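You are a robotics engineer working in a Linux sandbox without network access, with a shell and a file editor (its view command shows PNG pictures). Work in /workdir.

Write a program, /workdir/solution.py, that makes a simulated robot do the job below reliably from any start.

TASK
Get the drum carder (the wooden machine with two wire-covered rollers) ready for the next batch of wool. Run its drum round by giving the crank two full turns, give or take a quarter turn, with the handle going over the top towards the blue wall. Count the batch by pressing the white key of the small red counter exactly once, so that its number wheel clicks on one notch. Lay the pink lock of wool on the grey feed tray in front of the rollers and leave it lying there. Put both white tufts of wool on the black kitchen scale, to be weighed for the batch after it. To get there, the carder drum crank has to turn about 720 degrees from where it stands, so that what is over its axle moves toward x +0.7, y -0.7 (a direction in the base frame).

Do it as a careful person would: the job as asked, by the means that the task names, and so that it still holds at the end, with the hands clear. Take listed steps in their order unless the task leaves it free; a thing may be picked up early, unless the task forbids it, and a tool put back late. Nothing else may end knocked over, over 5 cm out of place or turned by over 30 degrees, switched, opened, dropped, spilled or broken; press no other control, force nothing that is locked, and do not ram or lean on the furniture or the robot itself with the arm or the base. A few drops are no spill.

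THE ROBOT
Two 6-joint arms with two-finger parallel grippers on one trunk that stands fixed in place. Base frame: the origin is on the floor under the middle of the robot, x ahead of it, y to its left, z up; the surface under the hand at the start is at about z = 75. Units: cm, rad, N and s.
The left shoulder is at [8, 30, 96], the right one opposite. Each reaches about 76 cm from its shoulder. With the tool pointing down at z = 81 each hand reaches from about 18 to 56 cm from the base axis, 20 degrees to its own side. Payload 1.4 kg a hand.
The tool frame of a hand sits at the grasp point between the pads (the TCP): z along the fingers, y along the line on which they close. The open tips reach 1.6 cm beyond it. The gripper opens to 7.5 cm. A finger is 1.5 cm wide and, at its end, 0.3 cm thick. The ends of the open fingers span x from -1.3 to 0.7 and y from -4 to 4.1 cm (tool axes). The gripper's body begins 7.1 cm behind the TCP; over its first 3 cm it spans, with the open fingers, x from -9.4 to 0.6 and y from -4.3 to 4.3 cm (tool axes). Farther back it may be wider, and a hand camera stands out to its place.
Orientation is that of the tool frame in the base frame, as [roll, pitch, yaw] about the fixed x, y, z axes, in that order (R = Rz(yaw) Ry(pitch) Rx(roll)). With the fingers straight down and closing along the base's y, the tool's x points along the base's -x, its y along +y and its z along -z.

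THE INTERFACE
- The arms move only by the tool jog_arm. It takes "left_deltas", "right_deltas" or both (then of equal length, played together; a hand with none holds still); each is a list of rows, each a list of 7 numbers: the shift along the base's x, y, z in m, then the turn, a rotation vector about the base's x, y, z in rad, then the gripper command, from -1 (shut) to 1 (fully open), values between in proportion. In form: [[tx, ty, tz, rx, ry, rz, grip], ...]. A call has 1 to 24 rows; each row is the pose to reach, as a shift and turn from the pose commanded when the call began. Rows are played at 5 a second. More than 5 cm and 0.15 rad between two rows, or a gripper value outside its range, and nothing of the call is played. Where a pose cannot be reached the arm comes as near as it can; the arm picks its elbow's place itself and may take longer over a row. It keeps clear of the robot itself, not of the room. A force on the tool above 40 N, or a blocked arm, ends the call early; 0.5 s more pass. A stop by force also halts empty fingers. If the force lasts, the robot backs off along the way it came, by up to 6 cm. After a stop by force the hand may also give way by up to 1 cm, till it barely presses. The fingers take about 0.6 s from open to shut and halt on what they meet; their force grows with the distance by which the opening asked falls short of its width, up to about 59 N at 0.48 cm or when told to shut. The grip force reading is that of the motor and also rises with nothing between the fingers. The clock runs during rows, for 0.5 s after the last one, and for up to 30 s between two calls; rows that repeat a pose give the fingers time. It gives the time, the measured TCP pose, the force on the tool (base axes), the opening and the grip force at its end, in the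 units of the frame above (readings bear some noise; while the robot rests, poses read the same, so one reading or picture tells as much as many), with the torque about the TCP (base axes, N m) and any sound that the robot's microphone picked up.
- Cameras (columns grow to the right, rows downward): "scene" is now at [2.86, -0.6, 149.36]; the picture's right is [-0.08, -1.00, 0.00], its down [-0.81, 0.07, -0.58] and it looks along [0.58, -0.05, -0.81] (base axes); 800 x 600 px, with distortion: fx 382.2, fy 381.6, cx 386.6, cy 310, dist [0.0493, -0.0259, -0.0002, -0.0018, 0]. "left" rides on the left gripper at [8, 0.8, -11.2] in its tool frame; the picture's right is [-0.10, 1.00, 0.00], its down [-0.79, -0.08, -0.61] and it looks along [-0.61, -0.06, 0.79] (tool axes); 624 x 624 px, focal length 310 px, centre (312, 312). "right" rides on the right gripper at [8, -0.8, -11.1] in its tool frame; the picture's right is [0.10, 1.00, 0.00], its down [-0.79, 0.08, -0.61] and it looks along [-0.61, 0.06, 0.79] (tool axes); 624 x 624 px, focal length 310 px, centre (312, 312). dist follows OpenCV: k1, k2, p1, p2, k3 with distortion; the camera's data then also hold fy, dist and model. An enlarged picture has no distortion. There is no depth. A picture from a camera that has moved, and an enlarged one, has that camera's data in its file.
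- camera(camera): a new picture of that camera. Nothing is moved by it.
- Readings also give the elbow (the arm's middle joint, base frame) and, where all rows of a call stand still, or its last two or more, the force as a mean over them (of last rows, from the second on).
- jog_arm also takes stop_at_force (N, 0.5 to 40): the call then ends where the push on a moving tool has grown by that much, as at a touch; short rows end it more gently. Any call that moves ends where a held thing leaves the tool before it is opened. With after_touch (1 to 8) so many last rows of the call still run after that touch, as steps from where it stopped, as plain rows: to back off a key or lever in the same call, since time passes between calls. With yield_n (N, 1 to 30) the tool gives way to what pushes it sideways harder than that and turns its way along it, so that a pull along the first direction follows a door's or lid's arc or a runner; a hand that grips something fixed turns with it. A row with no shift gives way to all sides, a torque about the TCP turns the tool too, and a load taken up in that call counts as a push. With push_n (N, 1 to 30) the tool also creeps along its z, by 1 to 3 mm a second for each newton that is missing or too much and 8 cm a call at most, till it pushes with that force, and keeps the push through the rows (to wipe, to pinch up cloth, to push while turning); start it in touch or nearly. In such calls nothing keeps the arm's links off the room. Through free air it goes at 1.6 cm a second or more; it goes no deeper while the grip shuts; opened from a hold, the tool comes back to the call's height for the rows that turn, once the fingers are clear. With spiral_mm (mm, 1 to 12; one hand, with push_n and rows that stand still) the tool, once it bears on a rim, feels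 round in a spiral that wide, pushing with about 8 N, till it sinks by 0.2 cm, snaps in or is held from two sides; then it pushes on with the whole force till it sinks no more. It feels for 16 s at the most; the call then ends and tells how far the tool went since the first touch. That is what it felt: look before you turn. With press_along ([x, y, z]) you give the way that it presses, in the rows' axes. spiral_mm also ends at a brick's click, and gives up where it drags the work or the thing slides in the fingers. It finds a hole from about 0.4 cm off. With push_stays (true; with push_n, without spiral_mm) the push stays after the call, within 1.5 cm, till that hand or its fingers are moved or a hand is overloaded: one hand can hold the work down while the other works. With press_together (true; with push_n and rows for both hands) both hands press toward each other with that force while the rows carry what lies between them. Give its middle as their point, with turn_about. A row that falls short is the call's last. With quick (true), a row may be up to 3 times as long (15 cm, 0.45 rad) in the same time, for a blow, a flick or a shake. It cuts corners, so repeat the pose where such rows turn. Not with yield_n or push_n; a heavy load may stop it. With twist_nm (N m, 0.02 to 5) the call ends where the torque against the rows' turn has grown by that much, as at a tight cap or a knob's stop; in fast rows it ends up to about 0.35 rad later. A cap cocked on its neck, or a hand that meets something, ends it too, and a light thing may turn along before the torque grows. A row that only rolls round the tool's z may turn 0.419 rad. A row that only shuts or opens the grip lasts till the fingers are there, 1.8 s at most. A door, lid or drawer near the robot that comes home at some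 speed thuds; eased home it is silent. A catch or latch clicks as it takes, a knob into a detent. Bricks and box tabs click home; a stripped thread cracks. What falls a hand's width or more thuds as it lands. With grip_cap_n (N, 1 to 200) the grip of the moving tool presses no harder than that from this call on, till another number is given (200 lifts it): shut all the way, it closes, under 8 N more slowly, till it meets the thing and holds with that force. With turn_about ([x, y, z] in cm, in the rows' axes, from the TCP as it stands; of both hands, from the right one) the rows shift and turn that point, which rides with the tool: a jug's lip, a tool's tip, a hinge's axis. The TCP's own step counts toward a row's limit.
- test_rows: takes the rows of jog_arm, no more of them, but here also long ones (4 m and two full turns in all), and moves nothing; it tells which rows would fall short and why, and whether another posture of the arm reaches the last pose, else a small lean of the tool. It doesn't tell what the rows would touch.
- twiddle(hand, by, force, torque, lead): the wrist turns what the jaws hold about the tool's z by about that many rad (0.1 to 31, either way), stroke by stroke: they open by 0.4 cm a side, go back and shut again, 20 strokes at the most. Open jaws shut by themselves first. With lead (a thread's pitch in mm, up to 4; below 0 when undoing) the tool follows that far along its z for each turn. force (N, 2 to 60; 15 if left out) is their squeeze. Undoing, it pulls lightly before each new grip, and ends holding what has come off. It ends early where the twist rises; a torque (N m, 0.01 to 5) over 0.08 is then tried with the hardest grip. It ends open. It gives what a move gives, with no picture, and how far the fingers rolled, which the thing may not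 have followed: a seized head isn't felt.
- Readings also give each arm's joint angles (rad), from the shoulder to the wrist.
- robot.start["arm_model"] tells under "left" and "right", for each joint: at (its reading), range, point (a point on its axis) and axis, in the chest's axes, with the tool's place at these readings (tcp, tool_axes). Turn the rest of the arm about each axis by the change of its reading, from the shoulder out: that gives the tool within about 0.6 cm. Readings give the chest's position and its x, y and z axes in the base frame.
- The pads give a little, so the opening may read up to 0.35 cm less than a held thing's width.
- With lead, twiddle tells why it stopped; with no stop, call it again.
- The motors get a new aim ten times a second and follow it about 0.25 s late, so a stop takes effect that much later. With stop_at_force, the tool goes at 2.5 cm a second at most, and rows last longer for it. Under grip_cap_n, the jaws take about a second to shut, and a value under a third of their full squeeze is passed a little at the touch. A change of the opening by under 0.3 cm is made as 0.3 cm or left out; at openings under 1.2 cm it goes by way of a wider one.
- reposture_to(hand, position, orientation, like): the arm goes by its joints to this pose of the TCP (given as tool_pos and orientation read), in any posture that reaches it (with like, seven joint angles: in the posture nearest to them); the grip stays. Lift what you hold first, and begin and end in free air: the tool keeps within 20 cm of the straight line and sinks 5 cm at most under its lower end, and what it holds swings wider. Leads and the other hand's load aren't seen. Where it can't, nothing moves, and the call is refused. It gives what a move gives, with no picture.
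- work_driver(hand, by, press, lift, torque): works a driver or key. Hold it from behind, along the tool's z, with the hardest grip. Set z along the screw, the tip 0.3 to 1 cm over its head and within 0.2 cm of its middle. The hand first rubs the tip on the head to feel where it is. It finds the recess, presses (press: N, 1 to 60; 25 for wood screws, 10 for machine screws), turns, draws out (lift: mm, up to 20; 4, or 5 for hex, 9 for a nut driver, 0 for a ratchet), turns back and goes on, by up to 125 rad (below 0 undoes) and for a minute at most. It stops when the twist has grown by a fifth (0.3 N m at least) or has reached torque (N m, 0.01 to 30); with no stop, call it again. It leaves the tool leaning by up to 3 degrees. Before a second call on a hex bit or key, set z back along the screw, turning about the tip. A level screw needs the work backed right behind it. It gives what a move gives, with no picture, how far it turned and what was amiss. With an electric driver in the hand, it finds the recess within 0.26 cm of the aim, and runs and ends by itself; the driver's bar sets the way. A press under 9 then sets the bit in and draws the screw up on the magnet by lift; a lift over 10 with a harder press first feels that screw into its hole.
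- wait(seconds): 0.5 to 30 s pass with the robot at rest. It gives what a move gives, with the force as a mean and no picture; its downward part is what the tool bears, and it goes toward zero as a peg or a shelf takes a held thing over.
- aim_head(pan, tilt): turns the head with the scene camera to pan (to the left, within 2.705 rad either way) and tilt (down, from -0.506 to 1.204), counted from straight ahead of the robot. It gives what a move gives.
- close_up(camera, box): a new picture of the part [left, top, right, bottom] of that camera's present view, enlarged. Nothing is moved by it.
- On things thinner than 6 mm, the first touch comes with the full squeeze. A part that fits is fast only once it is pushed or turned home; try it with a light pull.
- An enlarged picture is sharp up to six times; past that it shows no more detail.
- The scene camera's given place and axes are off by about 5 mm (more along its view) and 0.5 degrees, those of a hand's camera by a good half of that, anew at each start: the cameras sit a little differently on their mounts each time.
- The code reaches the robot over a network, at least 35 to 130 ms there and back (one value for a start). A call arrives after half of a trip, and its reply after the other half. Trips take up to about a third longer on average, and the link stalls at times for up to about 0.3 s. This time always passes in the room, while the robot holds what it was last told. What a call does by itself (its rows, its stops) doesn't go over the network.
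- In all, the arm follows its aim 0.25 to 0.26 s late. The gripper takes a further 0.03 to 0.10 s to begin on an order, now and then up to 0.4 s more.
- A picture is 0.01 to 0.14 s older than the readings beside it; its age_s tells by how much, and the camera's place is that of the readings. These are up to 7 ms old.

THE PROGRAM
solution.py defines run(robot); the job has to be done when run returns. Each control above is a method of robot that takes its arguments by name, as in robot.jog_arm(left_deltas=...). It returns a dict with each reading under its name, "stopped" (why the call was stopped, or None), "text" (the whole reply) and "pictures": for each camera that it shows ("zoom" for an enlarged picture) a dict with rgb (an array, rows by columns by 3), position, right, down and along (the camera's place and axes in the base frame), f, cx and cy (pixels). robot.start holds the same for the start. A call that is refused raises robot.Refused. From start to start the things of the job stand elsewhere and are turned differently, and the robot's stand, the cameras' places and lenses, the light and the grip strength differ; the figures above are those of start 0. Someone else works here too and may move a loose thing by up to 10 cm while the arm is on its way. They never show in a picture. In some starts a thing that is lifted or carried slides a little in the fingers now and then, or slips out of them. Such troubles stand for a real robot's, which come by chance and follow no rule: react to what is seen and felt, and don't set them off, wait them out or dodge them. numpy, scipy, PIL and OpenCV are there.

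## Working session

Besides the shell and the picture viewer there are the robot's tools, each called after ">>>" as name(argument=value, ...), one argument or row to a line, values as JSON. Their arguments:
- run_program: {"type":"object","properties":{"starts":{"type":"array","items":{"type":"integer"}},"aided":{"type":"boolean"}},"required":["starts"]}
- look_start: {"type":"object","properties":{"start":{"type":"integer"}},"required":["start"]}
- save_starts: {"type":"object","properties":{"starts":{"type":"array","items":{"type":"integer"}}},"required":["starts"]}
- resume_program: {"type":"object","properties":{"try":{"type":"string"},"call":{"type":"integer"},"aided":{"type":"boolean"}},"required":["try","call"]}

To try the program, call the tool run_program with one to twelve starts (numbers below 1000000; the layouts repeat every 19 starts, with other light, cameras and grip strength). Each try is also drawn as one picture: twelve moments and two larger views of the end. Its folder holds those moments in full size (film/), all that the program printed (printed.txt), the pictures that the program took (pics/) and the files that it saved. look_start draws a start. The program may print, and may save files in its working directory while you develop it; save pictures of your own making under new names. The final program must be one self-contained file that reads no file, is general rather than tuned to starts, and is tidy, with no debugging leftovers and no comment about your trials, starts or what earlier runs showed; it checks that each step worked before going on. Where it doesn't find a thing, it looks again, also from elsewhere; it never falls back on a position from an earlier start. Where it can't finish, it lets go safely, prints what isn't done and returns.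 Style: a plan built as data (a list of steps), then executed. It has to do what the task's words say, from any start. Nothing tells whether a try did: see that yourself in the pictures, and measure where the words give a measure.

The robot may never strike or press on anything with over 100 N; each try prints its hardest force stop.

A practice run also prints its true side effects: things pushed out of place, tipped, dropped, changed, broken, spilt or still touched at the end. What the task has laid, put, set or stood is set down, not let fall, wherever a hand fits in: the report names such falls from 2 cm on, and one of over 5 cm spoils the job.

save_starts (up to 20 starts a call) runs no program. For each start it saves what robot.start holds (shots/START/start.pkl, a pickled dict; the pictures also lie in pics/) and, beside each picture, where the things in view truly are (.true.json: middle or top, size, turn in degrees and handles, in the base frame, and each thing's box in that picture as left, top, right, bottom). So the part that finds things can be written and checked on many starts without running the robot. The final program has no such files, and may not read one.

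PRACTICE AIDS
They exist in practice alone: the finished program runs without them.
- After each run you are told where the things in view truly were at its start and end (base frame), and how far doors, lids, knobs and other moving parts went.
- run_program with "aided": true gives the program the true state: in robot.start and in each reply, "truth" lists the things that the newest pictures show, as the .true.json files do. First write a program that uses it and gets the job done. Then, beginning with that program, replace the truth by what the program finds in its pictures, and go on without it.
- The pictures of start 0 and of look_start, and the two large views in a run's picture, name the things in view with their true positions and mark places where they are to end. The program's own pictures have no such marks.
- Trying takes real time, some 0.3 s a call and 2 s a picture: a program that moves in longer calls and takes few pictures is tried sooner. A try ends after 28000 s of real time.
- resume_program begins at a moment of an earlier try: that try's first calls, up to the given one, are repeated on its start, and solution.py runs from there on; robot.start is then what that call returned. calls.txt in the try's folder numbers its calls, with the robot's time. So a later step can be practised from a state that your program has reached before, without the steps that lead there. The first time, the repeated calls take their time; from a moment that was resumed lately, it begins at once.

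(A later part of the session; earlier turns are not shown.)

>>> run_program(
  starts=[61,42],
)

```text
start 61: the program ran to its end; ended at 404 s after 275 calls; force stops 0; side effects: none; picture: runs/037_start61/film.png
truly, at the start (base frame, cm): carder drum crank middle [79.5, -20.2, 85.8], turned to 0.0 degrees (shut 0.0, open 360.0); counter key middle [29.8, -15.4, 80.7], slid to -0.0 (shut 0.0, open 0.5); lock of wool middle [36.4, 10.3, 76.0], turned -135.0 degrees; feed tray of the carder top [63.8, -4.4, 78.0], turned -135.0 degrees; lock of wool middle [40.5, 4.3, 76.0], turned 49.0 degrees; kitchen scale pan top [45.1, -33.8, 76.8], turned -135.0 degrees; wisp of wool middle [38.0, -9.1, 76.1], turned -47.0 degrees; kitchen scale tare button middle [33.9, -30.3, 76.9], slid to -0.0 (shut 0.0, open 0.2); number wheel middle [31.1, -13.6, 77.7], turned to -0.0 degrees (shut 0.0, open 360.0); row counter middle [31.1, -14.1, 77.5], turned -135.0 degrees; kitchen scale middle [43.8, -32.5, 75.9], turned -135.0 degrees; index card middle [23.7, -42.1, 75.0], turned -135.0 degrees; sanding block middle [48.8, 17.7, 76.5], turned -45.0 degrees; ink pad middle [34.6, -51.6, 75.8], turned -135.0 degrees; sponge middle [29.0, -2.1, 76.6]; cone of yarn middle [21.6, -56.2, 80.9], turned -135.0 degrees
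truly, at the end (base frame, cm): carder drum crank middle [79.5, -20.2, 85.8], turned to 715.0 degrees (shut 0.0, open 360.0); counter key middle [29.8, -15.4, 80.7], slid to -0.0 (shut 0.0, open 0.5); lock of wool middle [63.5, -4.9, 79.0], turned -134.0 degrees; feed tray of the carder top [63.8, -4.4, 78.0], turned -135.0 degrees; lock of wool middle [41.8, -31.5, 77.8], turned 45.0 degrees; kitchen scale pan top [45.1, -33.8, 76.8], turned -135.0 degrees; wisp of wool middle [47.2, -35.2, 77.9], turned 43.0 degrees; cone of yarn middle [21.6, -56.2, 80.9], turned -135.0 degrees; index card middle [23.7, -42.1, 75.0], turned -135.0 degrees; ink pad middle [34.6, -51.6, 75.8], turned -135.0 degrees; kitchen scale tare button middle [33.9, -30.3, 76.9], slid to -0.0 (shut 0.0, open 0.2); rubber stamp middle [30.4, -64.3, 78.9], turned -135.0 degrees; weaving comb middle [19.1, -67.2, 75.5], turned -135.0 degrees; measuring jug middle [45.3, -62.2, 82.2], turned -115.0 degrees; kitchen scale middle [43.8, -32.5, 75.9], turned -135.0 degrees; sanding block middle [48.8, 17.7, 76.5], turned -45.0 degrees
truly, parts that move: carder drum crank turns from 0 (shut) to 360 (open) degrees: 0 at the start, 0 to 715.6 on the way, 715 at the end; counter key slides from 0 (shut) to 5 (open) mm: -0 at the start, -0 to 5 on the way, -0 at the end; kitchen scale tare button slides from 0 (shut) to 2 (open) mm: -0 at the start, -0 to -0 on the way, -0 at the end; number wheel turns from 0 (shut) to 360 (open) degrees: -0 at the start, -0 to 35.7 on the way, 35.7 at the end; winder crank turns from 0 (shut) to 360 (open) degrees: 0 at the start, 0 to 0 on the way, 0 at the end; mister trigger turns from 0 (shut) to 20 (open) degrees: -0 at the start, -0 to -0 on the way, -0 at the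 end; carder feed roller turns from 0 (shut) to 360 (open) degrees: 0 at the start, 0 to 143.1 on the way, 143 at the end; top notions cabinet drawer slides from 0 (shut) to 315 (open) mm: 0 at the start, 0 to 0 on the way, 0 at the end
put the second white tuft on the scale: the wool is not where it was
All steps are done.

start 42: the program ran to its end; ended at 407 s after 297 calls; force stops 0; side effects: none; picture: runs/037_start42/film.png
truly, at the start (base frame, cm): carder drum crank middle [79.5, -20.2, 85.8], turned to 0.0 degrees (shut 0.0, open 360.0); counter key middle [29.8, -15.4, 80.7], slid to -0.0 (shut 0.0, open 0.5); lock of wool middle [36.4, 10.3, 76.0], turned -135.0 degrees; feed tray of the carder top [63.8, -4.4, 78.0], turned -135.0 degrees; lock of wool middle [40.5, 4.3, 76.0], turned 49.0 degrees; kitchen scale pan top [45.1, -33.8, 76.8], turned -135.0 degrees; wisp of wool middle [38.0, -9.1, 76.1], turned -47.0 degrees; kitchen scale tare button middle [33.9, -30.3, 76.9], slid to -0.0 (shut 0.0, open 0.2); row counter middle [31.1, -14.1, 77.5], turned -135.0 degrees; number wheel middle [31.1, -13.6, 77.7], turned to -0.0 degrees (shut 0.0, open 360.0); index card middle [23.7, -42.1, 75.0], turned -135.0 degrees; kitchen scale middle [43.8, -32.5, 75.9], turned -135.0 degrees; sanding block middle [48.8, 17.7, 76.5], turned -45.0 degrees; ink pad middle [34.6, -51.6, 75.8], turned -135.0 degrees; cone of yarn middle [21.6, -56.2, 80.9], turned -135.0 degrees; sponge middle [29.0, -2.1, 76.6]
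truly, at the end (base frame, cm): carder drum crank middle [79.5, -20.2, 85.8], turned to 702.8 degrees (shut 0.0, open 360.0); counter key middle [29.8, -15.5, 80.7], slid to -0.0 (shut 0.0, open 0.5); lock of wool middle [63.2, -4.8, 79.0], turned -134.0 degrees; feed tray of the carder top [63.8, -4.4, 78.0], turned -135.0 degrees; lock of wool middle [41.6, -31.6, 77.8], turned 45.0 degrees; kitchen scale pan top [45.1, -33.8, 76.8], turned -135.0 degrees; wisp of wool middle [47.2, -35.5, 77.9], turned 43.0 degrees; cone of yarn middle [21.6, -56.2, 80.9], turned -135.0 degrees; index card middle [23.7, -42.1, 75.0], turned -135.0 degrees; ink pad middle [34.6, -51.6, 75.8], turned -135.0 degrees; rubber stamp middle [30.4, -64.3, 78.9], turned -135.0 degrees; kitchen scale tare button middle [33.9, -30.3, 76.9], slid to -0.0 (shut 0.0, open 0.2); measuring jug middle [45.3, -62.2, 82.2], turned -115.0 degrees; weaving comb middle [19.1, -67.2, 75.5], turned -135.0 degrees; kitchen scale middle [43.8, -32.5, 75.9], turned -135.0 degrees; sanding block middle [48.8, 17.7, 76.5], turned -45.0 degrees
truly, parts that move: carder drum crank turns from 0 (shut) to 360 (open) degrees: 0 at the start, 0 to 703.8 on the way, 702.8 at the end; counter key slides from 0 (shut) to 5 (open) mm: -0 at the start, -0 to 4.7 on the way, -0 at the end; kitchen scale tare button slides from 0 (shut) to 2 (open) mm: -0 at the start, -0 to -0 on the way, -0 at the end; number wheel turns from 0 (shut) to 360 (open) degrees: -0 at the start, -0 to 35.8 on the way, 35.8 at the end; mister trigger turns from 0 (shut) to 20 (open) degrees: -0 at the start, -0 to -0 on the way, -0 at the end; carder feed roller turns from 0 (shut) to 360 (open) degrees: 0 at the start, 0 to 140.8 on the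 way, 140.6 at the end; top notions cabinet drawer slides from 0 (shut) to 315 (open) mm: 0 at the start, 0 to 0 on the way, 0 at the end; second notions cabinet drawer slides from 0 (shut) to 315 (open) mm: 0 at the start, 0 to 0 on the way, 0 at the end
turn the crank two full turns: stopped in row 3 (right hand): the arm was blocked (hand on something outside); the commanded pose is now the measured one
All steps are done.
```

>>> run_program(
  starts=[19002,38004,57009,76011,95014,114016,133018,152012,171007,190000,209017,228010],
)

```text
start 19002: the program ran to its end; ended at 364 s after 246 calls; force stops 0; side effects: none; picture: runs/038_start19002/film.png
truly, at the start (base frame, cm): carder drum crank middle [79.5, -20.2, 85.8], turned to 0.0 degrees (shut 0.0, open 360.0); counter key middle [29.8, -15.4, 80.7], slid to -0.0 (shut 0.0, open 0.5); lock of wool middle [36.4, 10.3, 76.0], turned -135.0 degrees; feed tray of the carder top [63.8, -4.4, 78.0], turned -135.0 degrees; lock of wool middle [40.3, 6.4, 76.0], turned -135.0 degrees; kitchen scale pan top [45.1, -33.8, 76.8], turned -135.0 degrees; wisp of wool middle [37.5, -7.8, 76.1], turned 27.0 degrees; kitchen scale tare button middle [33.9, -30.3, 76.9], slid to -0.0 (shut 0.0, open 0.2); row counter middle [31.1, -14.1, 77.5], turned -135.0 degrees; number wheel middle [31.1, -13.6, 77.7], turned to -0.0 degrees (shut 0.0, open 360.0); index card middle [23.7, -42.1, 75.0], turned -135.0 degrees; kitchen scale middle [43.8, -32.5, 75.9], turned -135.0 degrees; sanding block middle [48.8, 17.7, 76.5], turned -45.0 degrees; ink pad middle [34.6, -51.6, 75.8], turned -135.0 degrees; cone of yarn middle [21.6, -56.2, 80.9], turned -135.0 degrees; sponge middle [29.0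, -2.1, 76.6]
truly, at the end (base frame, cm): carder drum crank middle [79.5, -20.2, 85.8], turned to 716.4 degrees (shut 0.0, open 360.0); counter key middle [29.8, -15.4, 80.7], slid to -0.0 (shut 0.0, open 0.5); lock of wool middle [63.0, -5.0, 79.0], turned -141.0 degrees; feed tray of the carder top [63.8, -4.4, 78.0], turned -135.0 degrees; lock of wool middle [41.8, -30.9, 77.8], turned -137.0 degrees; kitchen scale pan top [45.1, -33.8, 76.8], turned -135.0 degrees; wisp of wool middle [46.6, -36.1, 77.9], turned 45.0 degrees; cone of yarn middle [21.6, -56.2, 80.9], turned -135.0 degrees; index card middle [23.7, -42.1, 75.0], turned -135.0 degrees; ink pad middle [34.6, -51.6, 75.8], turned -135.0 degrees; rubber stamp middle [30.4, -64.3, 78.9], turned -135.0 degrees; weaving comb middle [19.1, -67.2, 75.5], turned -135.0 degrees; measuring jug middle [45.3, -62.2, 82.2], turned -115.0 degrees; kitchen scale tare button middle [33.9, -30.3, 76.9], slid to -0.0 (shut 0.0, open 0.2); stirring stick middle [22.1, -71.9, 123.5], turned -135.0 degrees; sanding block middle [48.8, 17.7, 76.5], turned -45.0 degrees
truly, parts that move: carder drum crank turns from 0 (shut) to 360 (open) degrees: 0 at the start, -0.1 to 716.4 on the way, 716.4 at the end; counter key slides from 0 (shut) to 5 (open) mm: -0 at the start, -0 to 5 on the way, -0 at the end; kitchen scale tare button slides from 0 (shut) to 2 (open) mm: -0 at the start, -0 to -0 on the way, -0 at the end; number wheel turns from 0 (shut) to 360 (open) degrees: -0 at the start, -0 to 35.7 on the way, 35.7 at the end; winder crank turns from 0 (shut) to 360 (open) degrees: 0 at the start, 0 to 0 on the way, 0 at the end; mister trigger turns from 0 (shut) to 20 (open) degrees: -0 at the start, -0 to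 -0 on the way, -0 at the end; carder feed roller turns from 0 (shut) to 360 (open) degrees: 0 at the start, 0 to 143.3 on the way, 143.3 at the end; top notions cabinet drawer slides from 0 (shut) to 315 (open) mm: 0 at the start, 0 to 0 on the way, 0 at the end
All steps are done.

start 38004: the program ran to its end; ended at 422 s after 291 calls; force stops 0; side effects: none; picture: runs/038_start38004/film.png
truly, at the start (base frame, cm): carder drum crank middle [79.5, -20.2, 85.8], turned to 0.0 degrees (shut 0.0, open 360.0); counter key middle [29.8, -15.4, 80.7], slid to -0.0 (shut 0.0, open 0.5); lock of wool middle [36.4, 10.3, 76.0], turned -135.0 degrees; feed tray of the carder top [63.8, -4.4, 78.0], turned -135.0 degrees; lock of wool middle [40.5, 4.3, 76.0], turned 49.0 degrees; kitchen scale pan top [45.1, -33.8, 76.8], turned -135.0 degrees; wisp of wool middle [38.0, -9.1, 76.1], turned -47.0 degrees; kitchen scale tare button middle [33.9, -30.3, 76.9], slid to -0.0 (shut 0.0, open 0.2); number wheel middle [31.1, -13.6, 77.7], turned to -0.0 degrees (shut 0.0, open 360.0); row counter middle [31.1, -14.1, 77.5], turned -135.0 degrees; kitchen scale middle [43.8, -32.5, 75.9], turned -135.0 degrees; index card middle [23.7, -42.1, 75.0], turned -135.0 degrees; sanding block middle [48.8, 17.7, 76.5], turned -45.0 degrees; sponge middle [29.0, -2.1, 76.6]; ink pad middle [34.6, -51.6, 75.8], turned -135.0 degrees; cone of yarn middle [21.6, -56.2, 80.9], turned -135.0 degrees
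truly, at the end (base frame, cm): carder drum crank middle [79.5, -20.2, 85.8], turned to 705.2 degrees (shut 0.0, open 360.0); counter key middle [29.8, -15.4, 80.7], slid to -0.0 (shut 0.0, open 0.5); lock of wool middle [63.8, -5.3, 79.0], turned -134.0 degrees; feed tray of the carder top [63.8, -4.4, 78.0], turned -135.0 degrees; lock of wool middle [42.9, -31.6, 77.8], turned 46.0 degrees; kitchen scale pan top [45.1, -33.8, 76.8], turned -135.0 degrees; wisp of wool middle [47.2, -35.9, 77.9], turned 46.0 degrees; cone of yarn middle [21.6, -56.2, 80.9], turned -135.0 degrees; index card middle [23.7, -42.1, 75.0], turned -135.0 degrees; ink pad middle [34.6, -51.6, 75.8], turned -135.0 degrees; rubber stamp middle [30.4, -64.3, 78.9], turned -135.0 degrees; kitchen scale tare button middle [33.9, -30.3, 76.9], slid to -0.0 (shut 0.0, open 0.2); measuring jug middle [45.3, -62.2, 82.2], turned -115.0 degrees; weaving comb middle [19.1, -67.2, 75.5], turned -135.0 degrees; kitchen scale middle [43.8, -32.5, 75.9], turned -135.0 degrees; sanding block middle [48.8, 17.7, 76.5], turned -45.0 degrees
truly, parts that move: carder drum crank turns from 0 (shut) to 360 (open) degrees: 0 at the start, 0 to 709 on the way, 705.2 at the end; counter key slides from 0 (shut) to 5 (open) mm: -0 at the start, -0 to 5 on the way, -0 at the end; kitchen scale tare button slides from 0 (shut) to 2 (open) mm: -0 at the start, -0 to -0 on the way, -0 at the end; number wheel turns from 0 (shut) to 360 (open) degrees: -0 at the start, -0 to 35.8 on the way, 35.8 at the end; winder crank turns from 0 (shut) to 360 (open) degrees: 0 at the start, 0 to 0 on the way, 0 at the end; mister trigger turns from 0 (shut) to 20 (open) degrees: -0 at the start, -0 to -0 on the way, -0 at the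 end; carder feed roller turns from 0 (shut) to 360 (open) degrees: 0 at the start, 0 to 141.8 on the way, 141 at the end; top notions cabinet drawer slides from 0 (shut) to 315 (open) mm: 0 at the start, 0 to 0 on the way, 0 at the end
turn the crank two full turns: stopped in row 3 (right hand): the arm was blocked (hand on something outside); the commanded pose is now the measured one
lay the pink lock on the feed tray: the wool is not where it was
All steps are done.

start 57009: the program ran to its end; ended at 364 s after 248 calls; force stops 0; side effects: none; picture: runs/038_start57009/film.png
truly, at the start (base frame, cm): carder drum crank middle [79.5, -20.2, 85.8], turned to 0.0 degrees (shut 0.0, open 360.0); counter key middle [29.8, -15.4, 80.7], slid to -0.0 (shut 0.0, open 0.5); lock of wool middle [36.4, 10.3, 76.0], turned -135.0 degrees; feed tray of the carder top [63.8, -4.4, 78.0], turned -135.0 degrees; lock of wool middle [42.5, 8.1, 76.0], turned 28.0 degrees; kitchen scale pan top [45.1, -33.8, 76.8], turned -135.0 degrees; wisp of wool middle [40.2, -11.0, 76.1], turned 69.0 degrees; kitchen scale tare button middle [33.9, -30.3, 76.9], slid to -0.0 (shut 0.0, open 0.2); number wheel middle [31.1, -13.6, 77.7], turned to -0.0 degrees (shut 0.0, open 360.0); row counter middle [31.1, -14.1, 77.5], turned -135.0 degrees; kitchen scale middle [43.8, -32.5, 75.9], turned -135.0 degrees; index card middle [23.7, -42.1, 75.0], turned -135.0 degrees; sanding block middle [48.8, 17.7, 76.5], turned -45.0 degrees; ink pad middle [34.6, -51.6, 75.8], turned -135.0 degrees; cone of yarn middle [21.6, -56.2, 80.9], turned -135.0 degrees; sponge middle [29.0, -2.1, 76.6]
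truly, at the end (base frame, cm): carder drum crank middle [79.5, -20.2, 85.8], turned to 718.7 degrees (shut 0.0, open 360.0); counter key middle [29.8, -15.4, 80.7], slid to -0.0 (shut 0.0, open 0.5); lock of wool middle [63.5, -5.1, 79.0], turned -135.0 degrees; feed tray of the carder top [63.8, -4.4, 78.0], turned -135.0 degrees; lock of wool middle [42.1, -31.5, 77.8], turned 45.0 degrees; kitchen scale pan top [45.1, -33.8, 76.8], turned -135.0 degrees; wisp of wool middle [46.3, -36.4, 77.9], turned 46.0 degrees; cone of yarn middle [21.6, -56.2, 80.9], turned -135.0 degrees; index card middle [23.7, -42.1, 75.0], turned -135.0 degrees; ink pad middle [34.6, -51.6, 75.8], turned -135.0 degrees; rubber stamp middle [30.4, -64.3, 78.9], turned -135.0 degrees; kitchen scale tare button middle [33.9, -30.3, 76.9], slid to -0.0 (shut 0.0, open 0.2); weaving comb middle [19.1, -67.2, 75.5], turned -135.0 degrees; measuring jug middle [45.3, -62.2, 82.2], turned -115.0 degrees; kitchen scale middle [43.8, -32.5, 75.9], turned -135.0 degrees; sanding block middle [48.8, 17.7, 76.5], turned -45.0 degrees
truly, parts that move: carder drum crank turns from 0 (shut) to 360 (open) degrees: 0 at the start, 0 to 719.1 on the way, 718.7 at the end; counter key slides from 0 (shut) to 5 (open) mm: -0 at the start, -0 to 5 on the way, -0 at the end; kitchen scale tare button slides from 0 (shut) to 2 (open) mm: -0 at the start, -0 to -0 on the way, -0 at the end; number wheel turns from 0 (shut) to 360 (open) degrees: -0 at the start, -0 to 35.7 on the way, 35.7 at the end; winder crank turns from 0 (shut) to 360 (open) degrees: 0 at the start, 0 to 0 on the way, 0 at the end; mister trigger turns from 0 (shut) to 20 (open) degrees: -0 at the start, -0 to -0 on the way, -0 at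 the end; carder feed roller turns from 0 (shut) to 360 (open) degrees: 0 at the start, 0 to 143.8 on the way, 143.7 at the end; top notions cabinet drawer slides from 0 (shut) to 315 (open) mm: 0 at the start, 0 to 0 on the way, 0 at the end
All steps are done.

start 76011: the program ran to its end; ended at 386 s after 262 calls; force stops 0; side effects: none; picture: runs/038_start76011/film.png
truly, at the start (base frame, cm): carder drum crank middle [79.5, -20.2, 85.8], turned to 0.0 degrees (shut 0.0, open 360.0); counter key middle [29.8, -15.4, 80.7], slid to -0.0 (shut 0.0, open 0.5); lock of wool middle [36.4, 10.3, 76.0], turned -135.0 degrees; feed tray of the carder top [63.8, -4.4, 78.0], turned -135.0 degrees; lock of wool middle [42.9, 6.7, 76.0], turned -137.0 degrees; kitchen scale pan top [45.1, -33.8, 76.8], turned -135.0 degrees; wisp of wool middle [37.3, -7.7, 76.1], turned 50.0 degrees; kitchen scale tare button middle [33.9, -30.3, 76.9], slid to -0.0 (shut 0.0, open 0.2); number wheel middle [31.1, -13.6, 77.7], turned to -0.0 degrees (shut 0.0, open 360.0); row counter middle [31.1, -14.1, 77.5], turned -135.0 degrees; index card middle [23.7, -42.1, 75.0], turned -135.0 degrees; kitchen scale middle [43.8, -32.5, 75.9], turned -135.0 degrees; sanding block middle [48.8, 17.7, 76.5], turned -45.0 degrees; ink pad middle [34.6, -51.6, 75.8], turned -135.0 degrees; cone of yarn middle [21.6, -56.2, 80.9], turned -135.0 degrees; sponge middle [29.0, -2.1, 76.6]
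truly, at the end (base frame, cm): carder drum crank middle [79.5, -20.2, 85.8], turned to 716.0 degrees (shut 0.0, open 360.0); counter key middle [29.8, -15.4, 80.7], slid to -0.0 (shut 0.0, open 0.5); lock of wool middle [63.0, -4.8, 79.0], turned -138.0 degrees; feed tray of the carder top [63.8, -4.4, 78.0], turned -135.0 degrees; lock of wool middle [42.2, -31.2, 77.8], turned -137.0 degrees; kitchen scale pan top [45.1, -33.8, 76.8], turned -135.0 degrees; wisp of wool middle [46.8, -35.8, 77.9], turned 44.0 degrees; cone of yarn middle [21.6, -56.2, 80.9], turned -135.0 degrees; index card middle [23.7, -42.1, 75.0], turned -135.0 degrees; ink pad middle [34.6, -51.6, 75.8], turned -135.0 degrees; rubber stamp middle [30.4, -64.3, 78.9], turned -135.0 degrees; kitchen scale tare button middle [33.9, -30.3, 76.9], slid to -0.0 (shut 0.0, open 0.2); weaving comb middle [19.1, -67.2, 75.5], turned -135.0 degrees; measuring jug middle [45.3, -62.2, 82.2], turned -115.0 degrees; sanding block middle [48.8, 17.7, 76.5], turned -45.0 degrees; kitchen scale middle [43.8, -32.5, 75.9], turned -135.0 degrees
truly, parts that move: carder drum crank turns from 0 (shut) to 360 (open) degrees: 0 at the start, 0 to 716.5 on the way, 716 at the end; counter key slides from 0 (shut) to 5 (open) mm: -0 at the start, -0 to 5 on the way, -0 at the end; kitchen scale tare button slides from 0 (shut) to 2 (open) mm: -0 at the start, -0 to -0 on the way, -0 at the end; number wheel turns from 0 (shut) to 360 (open) degrees: -0 at the start, -0 to 35.7 on the way, 35.7 at the end; mister trigger turns from 0 (shut) to 20 (open) degrees: -0 at the start, -0 to -0 on the way, -0 at the end; carder feed roller turns from 0 (shut) to 360 (open) degrees: 0 at the start, 0 to 143.3 on the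 way, 143.2 at the end; top notions cabinet drawer slides from 0 (shut) to 315 (open) mm: 0 at the start, 0 to 0 on the way, 0 at the end; second notions cabinet drawer slides from 0 (shut) to 315 (open) mm: 0 at the start, 0 to 0 on the way, 0 at the end
lay the pink lock on the feed tray: the wool is not where it was
All steps are done.

start 95014: the program ran to its end; ended at 396 s after 264 calls; force stops 0; side effects: none; picture: runs/038_start95014/film.png
truly, at the start (base frame, cm): carder drum crank middle [79.5, -20.2, 85.8], turned to 0.0 degrees (shut 0.0, open 360.0); counter key middle [29.8, -15.4, 80.7], slid to -0.0 (shut 0.0, open 0.5); lock of wool middle [36.4, 10.3, 76.0], turned -135.0 degrees; feed tray of the carder top [63.8, -4.4, 78.0], turned -135.0 degrees; lock of wool middle [40.3, 6.4, 76.0], turned -135.0 degrees; kitchen scale pan top [45.1, -33.8, 76.8], turned -135.0 degrees; wisp of wool middle [38.6, -8.8, 76.1], turned 146.0 degrees; number wheel middle [31.1, -13.6, 77.7], turned to -0.0 degrees (shut 0.0, open 360.0); row counter middle [31.1, -14.1, 77.5], turned -135.0 degrees; kitchen scale tare button middle [33.9, -30.3, 76.9], slid to -0.0 (shut 0.0, open 0.2); sponge middle [29.0, -2.1, 76.6]; kitchen scale middle [43.8, -32.5, 75.9], turned -135.0 degrees; sanding block middle [48.8, 17.7, 76.5], turned -45.0 degrees; index card middle [23.7, -42.1, 75.0], turned -135.0 degrees; wire drum brush middle [47.0, 3.2, 76.1], turned -135.0 degrees; ink pad middle [34.6, -51.6, 75.8], turned -135.0 degrees
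truly, at the end (base frame, cm): carder drum crank middle [79.5, -20.2, 85.8], turned to 716.1 degrees (shut 0.0, open 360.0); counter key middle [29.8, -15.4, 80.7], slid to -0.0 (shut 0.0, open 0.5); lock of wool middle [63.2, -5.4, 79.0], turned -141.0 degrees; feed tray of the carder top [63.8, -4.4, 78.0], turned -135.0 degrees; lock of wool middle [42.2, -31.8, 77.8], turned -136.0 degrees; kitchen scale pan top [45.1, -33.8, 76.8], turned -135.0 degrees; wisp of wool middle [47.8, -35.2, 77.9], turned -137.0 degrees; cone of yarn middle [21.6, -56.2, 80.9], turned -135.0 degrees; index card middle [23.7, -42.1, 75.0], turned -135.0 degrees; ink pad middle [34.6, -51.6, 75.8], turned -135.0 degrees; rubber stamp middle [30.4, -64.3, 78.9], turned -135.0 degrees; kitchen scale tare button middle [33.9, -30.3, 76.9], slid to -0.0 (shut 0.0, open 0.2); measuring jug middle [45.3, -62.2, 82.2], turned -115.0 degrees; weaving comb middle [19.1, -67.2, 75.5], turned -135.0 degrees; kitchen scale middle [43.8, -32.5, 75.9], turned -135.0 degrees; water beaker middle [36.8, -73.5, 79.7], turned -135.0 degrees
truly, parts that move: carder drum crank turns from 0 (shut) to 360 (open) degrees: 0 at the start, 0 to 716.9 on the way, 716.1 at the end; counter key slides from 0 (shut) to 5 (open) mm: -0 at the start, -0 to 5 on the way, -0 at the end; number wheel turns from 0 (shut) to 360 (open) degrees: -0 at the start, -0 to 35.7 on the way, 35.7 at the end; kitchen scale tare button slides from 0 (shut) to 2 (open) mm: -0 at the start, -0 to -0 on the way, -0 at the end; mister trigger turns from 0 (shut) to 20 (open) degrees: -0 at the start, -0 to -0 on the way, -0 at the end; carder feed roller turns from 0 (shut) to 360 (open) degrees: 0 at the start, 0 to 143.4 on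 the way, 143.2 at the end; top notions cabinet drawer slides from 0 (shut) to 315 (open) mm: 0 at the start, 0 to 0 on the way, 0 at the end; second notions cabinet drawer slides from 0 (shut) to 315 (open) mm: 0 at the start, 0 to 0 on the way, 0 at the end
put the second white tuft on the scale: the wool is not where it was
All steps are done.

start 114016: the program ran to its end; ended at 350 s after 243 calls; force stops 0; side effects: none; picture: runs/038_start114016/film.png
truly, at the start (base frame, cm): carder drum crank middle [79.5, -20.2, 85.8], turned to 0.0 degrees (shut 0.0, open 360.0); counter key middle [29.8, -15.4, 80.7], slid to -0.0 (shut 0.0, open 0.5); lock of wool middle [34.1, 10.7, 76.0], turned -138.0 degrees; feed tray of the carder top [63.8, -4.4, 78.0], turned -135.0 degrees; lock of wool middle [42.4, 7.2, 76.0], turned 47.0 degrees; kitchen scale pan top [45.1, -33.8, 76.8], turned -135.0 degrees; wisp of wool middle [39.0, -10.4, 76.1], turned -158.0 degrees; kitchen scale tare button middle [33.9, -30.3, 76.9], slid to -0.0 (shut 0.0, open 0.2); number wheel middle [31.1, -13.6, 77.7], turned to -0.0 degrees (shut 0.0, open 360.0); row counter middle [31.1, -14.1, 77.5], turned -135.0 degrees; index card middle [23.7, -42.1, 75.0], turned -135.0 degrees; kitchen scale middle [43.8, -32.5, 75.9], turned -135.0 degrees; sanding block middle [48.8, 17.7, 76.5], turned -45.0 degrees; ink pad middle [34.6, -51.6, 75.8], turned -135.0 degrees; cone of yarn middle [21.6, -56.2, 80.9], turned -135.0 degrees; sponge middle [29.0, -2.1, 76.6]
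truly, at the end (base frame, cm): carder drum crank middle [79.5, -20.2, 85.8], turned to 718.7 degrees (shut 0.0, open 360.0); counter key middle [29.8, -15.4, 80.7], slid to -0.0 (shut 0.0, open 0.5); lock of wool middle [62.0, -7.1, 79.0], turned -132.0 degrees; feed tray of the carder top [63.8, -4.4, 78.0], turned -135.0 degrees; lock of wool middle [42.5, -32.6, 77.8], turned 45.0 degrees; kitchen scale pan top [45.1, -33.8, 76.8], turned -135.0 degrees; wisp of wool middle [47.5, -35.8, 77.9], turned -136.0 degrees; cone of yarn middle [21.6, -56.2, 80.9], turned -135.0 degrees; index card middle [23.7, -42.1, 75.0], turned -135.0 degrees; ink pad middle [34.6, -51.6, 75.8], turned -135.0 degrees; rubber stamp middle [30.4, -64.3, 78.9], turned -135.0 degrees; kitchen scale tare button middle [33.9, -30.3, 76.9], slid to -0.0 (shut 0.0, open 0.2); measuring jug middle [45.3, -62.2, 82.2], turned -115.0 degrees; weaving comb middle [19.1, -67.2, 75.5], turned -135.0 degrees; kitchen scale middle [43.8, -32.5, 75.9], turned -135.0 degrees; sanding block middle [48.8, 17.7, 76.5], turned -45.0 degrees
truly, parts that move: carder drum crank turns from 0 (shut) to 360 (open) degrees: 0 at the start, -0.1 to 718.7 on the way, 718.7 at the end; counter key slides from 0 (shut) to 5 (open) mm: -0 at the start, -0 to 5 on the way, -0 at the end; kitchen scale tare button slides from 0 (shut) to 2 (open) mm: -0 at the start, -0 to -0 on the way, -0 at the end; number wheel turns from 0 (shut) to 360 (open) degrees: -0 at the start, -0 to 35.7 on the way, 35.7 at the end; mister trigger turns from 0 (shut) to 20 (open) degrees: -0 at the start, -0 to -0 on the way, -0 at the end; carder feed roller turns from 0 (shut) to 360 (open) degrees: 0 at the start, 0 to 143.7 on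 the way, 143.7 at the end; top notions cabinet drawer slides from 0 (shut) to 315 (open) mm: 0 at the start, 0 to 0 on the way, 0 at the end; second notions cabinet drawer slides from 0 (shut) to 315 (open) mm: 0 at the start, 0 to 0 on the way, 0 at the end
All steps are done.

start 133018: the program ran to its end; ended at 361 s after 247 calls; force stops 0; side effects: none; picture: runs/038_start133018/film.png
truly, at the start (base frame, cm): carder drum crank middle [79.5, -20.2, 85.8], turned to 0.0 degrees (shut 0.0, open 360.0); counter key middle [29.8, -15.4, 80.7], slid to -0.0 (shut 0.0, open 0.5); lock of wool middle [36.4, 10.3, 76.0], turned -135.0 degrees; feed tray of the carder top [63.8, -4.4, 78.0], turned -135.0 degrees; lock of wool middle [41.6, 7.8, 76.0], turned 45.0 degrees; kitchen scale pan top [45.1, -33.8, 76.8], turned -135.0 degrees; wisp of wool middle [40.3, -9.2, 76.1], turned -135.0 degrees; number wheel middle [31.1, -13.6, 77.7], turned to -0.0 degrees (shut 0.0, open 360.0); row counter middle [31.1, -14.1, 77.5], turned -135.0 degrees; kitchen scale tare button middle [33.9, -30.3, 76.9], slid to -0.0 (shut 0.0, open 0.2); sponge middle [29.0, -2.1, 76.6]; kitchen scale middle [43.8, -32.5, 75.9], turned -135.0 degrees; sanding block middle [48.8, 17.7, 76.5], turned -45.0 degrees; index card middle [23.7, -42.1, 75.0], turned -135.0 degrees; wire drum brush middle [47.0, 3.2, 76.1], turned -135.0 degrees; ink pad middle [34.6, -51.6, 75.8], turned -135.0 degrees
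truly, at the end (base frame, cm): carder drum crank middle [79.5, -20.2, 85.8], turned to 718.3 degrees (shut 0.0, open 360.0); counter key middle [29.8, -15.4, 80.7], slid to -0.0 (shut 0.0, open 0.5); lock of wool middle [63.1, -5.5, 79.0], turned -141.0 degrees; feed tray of the carder top [63.8, -4.4, 78.0], turned -135.0 degrees; lock of wool middle [41.8, -32.3, 77.8], turned 45.0 degrees; kitchen scale pan top [45.1, -33.8, 76.8], turned -135.0 degrees; wisp of wool middle [46.9, -36.3, 77.9], turned -134.0 degrees; cone of yarn middle [21.6, -56.2, 80.9], turned -135.0 degrees; index card middle [23.7, -42.1, 75.0], turned -135.0 degrees; ink pad middle [34.6, -51.6, 75.8], turned -135.0 degrees; rubber stamp middle [30.4, -64.3, 78.9], turned -135.0 degrees; kitchen scale tare button middle [33.9, -30.3, 76.9], slid to -0.0 (shut 0.0, open 0.2); weaving comb middle [19.1, -67.2, 75.5], turned -135.0 degrees; measuring jug middle [45.3, -62.2, 82.2], turned -115.0 degrees; kitchen scale middle [43.8, -32.5, 75.9], turned -135.0 degrees; sanding block middle [48.8, 17.7, 76.5], turned -45.0 degrees
truly, parts that move: carder drum crank turns from 0 (shut) to 360 (open) degrees: 0 at the start, 0 to 718.3 on the way, 718.3 at the end; counter key slides from 0 (shut) to 5 (open) mm: -0 at the start, -0 to 5 on the way, -0 at the end; number wheel turns from 0 (shut) to 360 (open) degrees: -0 at the start, -0 to 35.7 on the way, 35.7 at the end; kitchen scale tare button slides from 0 (shut) to 2 (open) mm: -0 at the start, -0 to -0 on the way, -0 at the end; winder crank turns from 0 (shut) to 360 (open) degrees: 0 at the start, 0 to 0 on the way, 0 at the end; mister trigger turns from 0 (shut) to 20 (open) degrees: -0 at the start, -0 to -0 on the way, -0 at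 the end; carder feed roller turns from 0 (shut) to 360 (open) degrees: 0 at the start, 0 to 143.7 on the way, 143.7 at the end; top notions cabinet drawer slides from 0 (shut) to 315 (open) mm: 0 at the start, 0 to 0 on the way, 0 at the end
All steps are done.

start 152012: the program ran to its end; ended at 349 s after 231 calls; force stops 0; side effects: none; picture: runs/038_start152012/film.png
truly, at the start (base frame, cm): carder drum crank middle [75.9, -30.8, 85.8], turned to 0.0 degrees (shut 0.0, open 360.0); counter key middle [26.3, -26.0, 80.7], slid to -0.0 (shut 0.0, open 0.5); lock of wool middle [32.7, -1.6, 76.0], turned -140.0 degrees; feed tray of the carder top [60.2, -15.0, 78.0], turned -135.0 degrees; lock of wool middle [39.2, -2.8, 76.0], turned 41.0 degrees; kitchen scale pan top [41.6, -44.4, 76.8], turned -135.0 degrees; wisp of wool middle [38.3, -20.0, 76.1], turned 138.0 degrees; kitchen scale tare button middle [30.3, -40.9, 76.9], slid to -0.0 (shut 0.0, open 0.2); number wheel middle [27.6, -24.2, 77.7], turned to -0.0 degrees (shut 0.0, open 360.0); row counter middle [27.6, -24.7, 77.5], turned -135.0 degrees; kitchen scale middle [40.3, -43.1, 75.9], turned -135.0 degrees; index card middle [20.2, -52.7, 75.0], turned -135.0 degrees; sponge middle [25.5, -12.7, 76.6]; ink pad middle [31.1, -62.2, 75.8], turned -135.0 degrees; sanding block middle [45.3, 7.1, 76.5], turned -45.0 degrees; wire drum brush middle [43.5, -7.4, 76.1], turned -135.0 degrees
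truly, at the end (base frame, cm): carder drum crank middle [75.9, -30.8, 85.8], turned to 714.9 degrees (shut 0.0, open 360.0); counter key middle [26.3, -26.0, 80.7], slid to -0.0 (shut 0.0, open 0.5); lock of wool middle [59.7, -16.2, 79.0], turned -137.0 degrees; feed tray of the carder top [60.2, -15.0, 78.0], turned -135.0 degrees; lock of wool middle [38.4, -42.4, 77.8], turned 46.0 degrees; kitchen scale pan top [41.6, -44.4, 76.8], turned -135.0 degrees; wisp of wool middle [42.5, -46.7, 77.9], turned 46.0 degrees; kitchen scale tare button middle [30.3, -40.9, 76.9], slid to -0.0 (shut 0.0, open 0.2); index card middle [20.2, -52.7, 75.0], turned -135.0 degrees; cone of yarn middle [18.0, -66.8, 80.9], turned -135.0 degrees; ink pad middle [31.1, -62.2, 75.8], turned -135.0 degrees; kitchen scale middle [40.3, -43.1, 75.9], turned -135.0 degrees; row counter middle [27.6, -24.7, 77.5], turned -135.0 degrees; number wheel middle [27.6, -24.2, 77.7], turned to 35.7 degrees (shut 0.0, open 360.0); rubber stamp middle [26.9, -75.0, 78.9], turned -135.0 degrees; measuring jug middle [41.7, -72.8, 82.2], turned -115.0 degrees
truly, parts that move: carder drum crank turns from 0 (shut) to 360 (open) degrees: 0 at the start, 0 to 717 on the way, 714.9 at the end; counter key slides from 0 (shut) to 5 (open) mm: -0 at the start, -0 to 5 on the way, -0 at the end; kitchen scale tare button slides from 0 (shut) to 2 (open) mm: -0 at the start, -0 to -0 on the way, -0 at the end; number wheel turns from 0 (shut) to 360 (open) degrees: -0 at the start, -0 to 35.7 on the way, 35.7 at the end; mister trigger turns from 0 (shut) to 20 (open) degrees: -0 at the start, -0 to -0 on the way, -0 at the end; carder feed roller turns from 0 (shut) to 360 (open) degrees: 0 at the start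, 0 to 143.4 on the way, 143 at the end; top notions cabinet drawer slides from 0 (shut) to 315 (open) mm: 0 at the start, 0 to 0 on the way, 0 at the end; second notions cabinet drawer slides from 0 (shut) to 315 (open) mm: 0 at the start, 0 to 0 on the way, 0 at the end
All steps are done.

start 171007: the program ran to its end; ended at 410 s after 267 calls; force stops 0; side effects: none; picture: runs/038_start171007/film.png
truly, at the start (base frame, cm): carder drum crank middle [79.5, -27.3, 85.8], turned to 0.0 degrees (shut 0.0, open 360.0); counter key middle [29.8, -22.5, 80.7], slid to -0.0 (shut 0.0, open 0.5); lock of wool middle [37.5, 4.9, 76.0], turned -150.0 degrees; feed tray of the carder top [63.8, -11.5, 78.0], turned -135.0 degrees; lock of wool middle [40.3, -0.7, 76.0], turned -135.0 degrees; kitchen scale pan top [45.1, -40.9, 76.8], turned -135.0 degrees; wisp of wool middle [39.6, -14.7, 76.1], turned 116.0 degrees; number wheel middle [31.1, -20.6, 77.7], turned to -0.0 degrees (shut 0.0, open 360.0); row counter middle [31.1, -21.2, 77.5], turned -135.0 degrees; kitchen scale tare button middle [33.9, -37.4, 76.9], slid to -0.0 (shut 0.0, open 0.2); sponge middle [29.0, -9.2, 76.6]; kitchen scale middle [43.8, -39.6, 75.9], turned -135.0 degrees; index card middle [23.7, -49.1, 75.0], turned -135.0 degrees; sanding block middle [48.8, 10.6, 76.5], turned -45.0 degrees; wire drum brush middle [47.0, -3.9, 76.1], turned -135.0 degrees; ink pad middle [34.6, -58.7, 75.8], turned -135.0 degrees
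truly, at the end (base frame, cm): carder drum crank middle [79.5, -27.3, 85.8], turned to 711.1 degrees (shut 0.0, open 360.0); counter key middle [29.8, -22.5, 80.7], slid to -0.0 (shut 0.0, open 0.5); lock of wool middle [63.2, -11.8, 79.0], turned -140.0 degrees; feed tray of the carder top [63.8, -11.5, 78.0], turned -135.0 degrees; lock of wool middle [41.7, -38.1, 77.8], turned -134.0 degrees; kitchen scale pan top [45.1, -40.9, 76.8], turned -135.0 degrees; wisp of wool middle [46.0, -43.3, 77.9], turned 46.0 degrees; index card middle [23.7, -49.1, 75.0], turned -135.0 degrees; cone of yarn middle [21.6, -63.3, 80.9], turned -135.0 degrees; kitchen scale tare button middle [33.9, -37.4, 76.9], slid to -0.0 (shut 0.0, open 0.2); ink pad middle [34.6, -58.7, 75.8], turned -135.0 degrees; kitchen scale middle [43.8, -39.6, 75.9], turned -135.0 degrees; rubber stamp middle [30.4, -71.4, 78.9], turned -135.0 degrees; measuring jug middle [45.3, -69.3, 82.2], turned -115.0 degrees; weaving comb middle [19.1, -74.2, 75.5], turned -135.0 degrees; row counter middle [31.1, -21.2, 77.5], turned -135.0 degrees
truly, parts that move: carder drum crank turns from 0 (shut) to 360 (open) degrees: 0 at the start, -0.1 to 711.9 on the way, 711.1 at the end; counter key slides from 0 (shut) to 5 (open) mm: -0 at the start, -0 to 5 on the way, -0 at the end; number wheel turns from 0 (shut) to 360 (open) degrees: -0 at the start, -0 to 35.8 on the way, 35.8 at the end; kitchen scale tare button slides from 0 (shut) to 2 (open) mm: -0 at the start, -0 to -0 on the way, -0 at the end; mister trigger turns from 0 (shut) to 20 (open) degrees: -0 at the start, -0 to -0 on the way, -0 at the end; carder feed roller turns from 0 (shut) to 360 (open) degrees: 0 at the start, 0 to 142.4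 on the way, 142.2 at the end; top notions cabinet drawer slides from 0 (shut) to 315 (open) mm: 0 at the start, 0 to 0 on the way, 0 at the end; second notions cabinet drawer slides from 0 (shut) to 315 (open) mm: 0 at the start, 0 to 0 on the way, 0 at the end
lay the pink lock on the feed tray: the wool is not where it was
All steps are done.

start 190000: the program ran to its end; ended at 428 s after 277 calls; force stops 0; side effects: none; picture: runs/038_start190000/film.png
truly, at the start (base frame, cm): carder drum crank middle [79.5, -20.2, 85.8], turned to 0.0 degrees (shut 0.0, open 360.0); counter key middle [29.8, -15.4, 80.7], slid to -0.0 (shut 0.0, open 0.5); lock of wool middle [36.8, 12.2, 76.0], turned 37.0 degrees; feed tray of the carder top [63.8, -4.4, 78.0], turned -135.0 degrees; lock of wool middle [40.3, 6.4, 76.0], turned -135.0 degrees; kitchen scale pan top [45.1, -33.8, 76.8], turned -135.0 degrees; wisp of wool middle [39.1, -8.1, 76.1], turned -14.0 degrees; kitchen scale tare button middle [33.9, -30.3, 76.9], slid to -0.0 (shut 0.0, open 0.2); number wheel middle [31.1, -13.6, 77.7], turned to -0.0 degrees (shut 0.0, open 360.0); row counter middle [31.1, -14.1, 77.5], turned -135.0 degrees; kitchen scale middle [43.8, -32.5, 75.9], turned -135.0 degrees; index card middle [23.7, -42.1, 75.0], turned -135.0 degrees; sanding block middle [48.8, 17.7, 76.5], turned -45.0 degrees; ink pad middle [34.6, -51.6, 75.8], turned -135.0 degrees; sponge middle [29.0, -2.1, 76.6]; cone of yarn middle [21.6, -56.2, 80.9], turned -135.0 degrees
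truly, at the end (base frame, cm): carder drum crank middle [79.5, -20.2, 85.8], turned to 714.6 degrees (shut 0.0, open 360.0); counter key middle [29.8, -15.4, 80.7], slid to -0.0 (shut 0.0, open 0.5); lock of wool middle [63.0, -5.3, 79.0], turned 39.0 degrees; feed tray of the carder top [63.8, -4.4, 78.0], turned -135.0 degrees; lock of wool middle [42.4, -31.0, 77.8], turned -136.0 degrees; kitchen scale pan top [45.1, -33.8, 76.8], turned -135.0 degrees; wisp of wool middle [47.6, -34.9, 77.9], turned 41.0 degrees; cone of yarn middle [21.6, -56.2, 80.9], turned -135.0 degrees; index card middle [23.7, -42.1, 75.0], turned -135.0 degrees; ink pad middle [34.6, -51.6, 75.8], turned -135.0 degrees; rubber stamp middle [30.4, -64.3, 78.9], turned -135.0 degrees; kitchen scale tare button middle [33.9, -30.3, 76.9], slid to -0.0 (shut 0.0, open 0.2); weaving comb middle [19.1, -67.2, 75.5], turned -135.0 degrees; measuring jug middle [45.3, -62.2, 82.2], turned -115.0 degrees; kitchen scale middle [43.8, -32.5, 75.9], turned -135.0 degrees; sanding block middle [48.8, 17.7, 76.5], turned -45.0 degrees
truly, parts that move: carder drum crank turns from 0 (shut) to 360 (open) degrees: 0 at the start, 0 to 715.3 on the way, 714.6 at the end; counter key slides from 0 (shut) to 5 (open) mm: -0 at the start, -0 to 5 on the way, -0 at the end; kitchen scale tare button slides from 0 (shut) to 2 (open) mm: -0 at the start, -0 to -0 on the way, -0 at the end; number wheel turns from 0 (shut) to 360 (open) degrees: -0 at the start, -0 to 35.8 on the way, 35.8 at the end; mister trigger turns from 0 (shut) to 20 (open) degrees: -0 at the start, -0 to -0 on the way, -0 at the end; carder feed roller turns from 0 (shut) to 360 (open) degrees: 0 at the start, 0 to 143.1 on the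 way, 142.9 at the end; top notions cabinet drawer slides from 0 (shut) to 315 (open) mm: 0 at the start, 0 to 0 on the way, 0 at the end; second notions cabinet drawer slides from 0 (shut) to 315 (open) mm: 0 at the start, 0 to 0 on the way, 0 at the end
lay the pink lock on the feed tray: the wool is not where it was
All steps are done.

start 209017: the program ran to its end; ended at 368 s after 252 calls; force stops 0; side effects: none; picture: runs/038_start209017/film.png
truly, at the start (base frame, cm): carder drum crank middle [79.5, -20.2, 85.8], turned to 0.0 degrees (shut 0.0, open 360.0); counter key middle [29.8, -15.4, 80.7], slid to -0.0 (shut 0.0, open 0.5); lock of wool middle [34.3, 10.4, 76.0], turned 48.0 degrees; feed tray of the carder top [63.8, -4.4, 78.0], turned -135.0 degrees; lock of wool middle [40.3, 6.4, 76.0], turned -135.0 degrees; kitchen scale pan top [45.1, -33.8, 76.8], turned -135.0 degrees; wisp of wool middle [36.6, -7.7, 76.1], turned 24.0 degrees; number wheel middle [31.1, -13.6, 77.7], turned to -0.0 degrees (shut 0.0, open 360.0); row counter middle [31.1, -14.1, 77.5], turned -135.0 degrees; kitchen scale tare button middle [33.9, -30.3, 76.9], slid to -0.0 (shut 0.0, open 0.2); sponge middle [29.0, -2.1, 76.6]; kitchen scale middle [43.8, -32.5, 75.9], turned -135.0 degrees; sanding block middle [48.8, 17.7, 76.5], turned -45.0 degrees; index card middle [23.7, -42.1, 75.0], turned -135.0 degrees; wire drum brush middle [47.0, 3.2, 76.1], turned -135.0 degrees; ink pad middle [34.6, -51.6, 75.8], turned -135.0 degrees
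truly, at the end (base frame, cm): carder drum crank middle [79.5, -20.2, 85.8], turned to 714.6 degrees (shut 0.0, open 360.0); counter key middle [29.8, -15.4, 80.7], slid to -0.0 (shut 0.0, open 0.5); lock of wool middle [63.8, -4.9, 79.0], turned 46.0 degrees; feed tray of the carder top [63.8, -4.4, 78.0], turned -135.0 degrees; lock of wool middle [42.3, -30.8, 77.8], turned -139.0 degrees; kitchen scale pan top [45.1, -33.8, 76.8], turned -135.0 degrees; wisp of wool middle [47.1, -35.4, 77.9], turned 43.0 degrees; cone of yarn middle [21.6, -56.2, 80.9], turned -135.0 degrees; index card middle [23.7, -42.1, 75.0], turned -135.0 degrees; ink pad middle [34.6, -51.6, 75.8], turned -135.0 degrees; rubber stamp middle [30.4, -64.3, 78.9], turned -135.0 degrees; kitchen scale tare button middle [33.9, -30.3, 76.9], slid to -0.0 (shut 0.0, open 0.2); measuring jug middle [45.3, -62.2, 82.2], turned -115.0 degrees; weaving comb middle [19.1, -67.2, 75.5], turned -135.0 degrees; kitchen scale middle [43.8, -32.5, 75.9], turned -135.0 degrees; sanding block middle [48.8, 17.7, 76.5], turned -45.0 degrees
truly, parts that move: carder drum crank turns from 0 (shut) to 360 (open) degrees: 0 at the start, 0 to 714.6 on the way, 714.6 at the end; counter key slides from 0 (shut) to 5 (open) mm: -0 at the start, -0 to 5 on the way, -0 at the end; number wheel turns from 0 (shut) to 360 (open) degrees: -0 at the start, -0 to 35.7 on the way, 35.7 at the end; kitchen scale tare button slides from 0 (shut) to 2 (open) mm: -0 at the start, -0 to -0 on the way, -0 at the end; mister trigger turns from 0 (shut) to 20 (open) degrees: -0 at the start, -0 to -0 on the way, -0 at the end; carder feed roller turns from 0 (shut) to 360 (open) degrees: 0 at the start, 0 to 142.9 on the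 way, 142.9 at the end; top notions cabinet drawer slides from 0 (shut) to 315 (open) mm: 0 at the start, 0 to 0 on the way, 0 at the end; second notions cabinet drawer slides from 0 (shut) to 315 (open) mm: 0 at the start, 0 to 0 on the way, 0 at the end
All steps are done.

start 228010: the program ran to its end; ended at 395 s after 268 calls; force stops 0; side effects: none; picture: runs/038_start228010/film.png
truly, at the start (base frame, cm): carder drum crank middle [79.5, -20.2, 85.8], turned to 0.0 degrees (shut 0.0, open 360.0); counter key middle [29.8, -15.4, 80.7], slid to -0.0 (shut 0.0, open 0.5); lock of wool middle [36.4, 10.3, 76.0], turned -135.0 degrees; feed tray of the carder top [63.8, -4.4, 78.0], turned -135.0 degrees; lock of wool middle [39.4, 5.3, 76.0], turned -122.0 degrees; kitchen scale pan top [45.1, -33.8, 76.8], turned -135.0 degrees; wisp of wool middle [40.1, -11.7, 76.1], turned -71.0 degrees; number wheel middle [31.1, -13.6, 77.7], turned to -0.0 degrees (shut 0.0, open 360.0); row counter middle [31.1, -14.1, 77.5], turned -135.0 degrees; kitchen scale tare button middle [33.9, -30.3, 76.9], slid to -0.0 (shut 0.0, open 0.2); sponge middle [29.0, -2.1, 76.6]; kitchen scale middle [43.8, -32.5, 75.9], turned -135.0 degrees; sanding block middle [48.8, 17.7, 76.5], turned -45.0 degrees; index card middle [23.7, -42.1, 75.0], turned -135.0 degrees; wire drum brush middle [47.0, 3.2, 76.1], turned -135.0 degrees; ink pad middle [34.6, -51.6, 75.8], turned -135.0 degrees
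truly, at the end (base frame, cm): carder drum crank middle [79.5, -20.2, 85.8], turned to 720.5 degrees (shut 0.0, open 360.0); counter key middle [29.8, -15.4, 80.7], slid to -0.0 (shut 0.0, open 0.5); lock of wool middle [63.5, -4.8, 79.0], turned -138.0 degrees; feed tray of the carder top [63.8, -4.4, 78.0], turned -135.0 degrees; lock of wool middle [42.2, -30.9, 77.8], turned -135.0 degrees; kitchen scale pan top [45.1, -33.8, 76.8], turned -135.0 degrees; wisp of wool middle [46.6, -36.1, 77.9], turned -135.0 degrees; cone of yarn middle [21.6, -56.2, 80.9], turned -135.0 degrees; index card middle [23.7, -42.1, 75.0], turned -135.0 degrees; ink pad middle [34.6, -51.6, 75.8], turned -135.0 degrees; rubber stamp middle [30.4, -64.3, 78.9], turned -135.0 degrees; kitchen scale tare button middle [33.9, -30.3, 76.9], slid to -0.0 (shut 0.0, open 0.2); measuring jug middle [45.3, -62.2, 82.2], turned -115.0 degrees; weaving comb middle [19.1, -67.2, 75.5], turned -135.0 degrees; kitchen scale middle [43.8, -32.5, 75.9], turned -135.0 degrees; sanding block middle [48.8, 17.7, 76.5], turned -45.0 degrees
truly, parts that move: carder drum crank turns from 0 (shut) to 360 (open) degrees: 0 at the start, -0.3 to 720.8 on the way, 720.5 at the end; counter key slides from 0 (shut) to 5 (open) mm: -0 at the start, -0 to 5 on the way, -0 at the end; number wheel turns from 0 (shut) to 360 (open) degrees: -0 at the start, -0 to 35.7 on the way, 35.7 at the end; kitchen scale tare button slides from 0 (shut) to 2 (open) mm: -0 at the start, -0 to -0 on the way, -0 at the end; mister trigger turns from 0 (shut) to 20 (open) degrees: -0 at the start, -0 to -0 on the way, -0 at the end; carder feed roller turns from 0 (shut) to 360 (open) degrees: 0 at the start, -0.1 to 144.2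 on the way, 144.1 at the end; top notions cabinet drawer slides from 0 (shut) to 315 (open) mm: 0 at the start, 0 to 0 on the way, 0 at the end; second notions cabinet drawer slides from 0 (shut) to 315 (open) mm: 0 at the start, 0 to 0 on the way, 0 at the end
lay the pink lock on the feed tray: the wool is not where it was
All steps are done.
```

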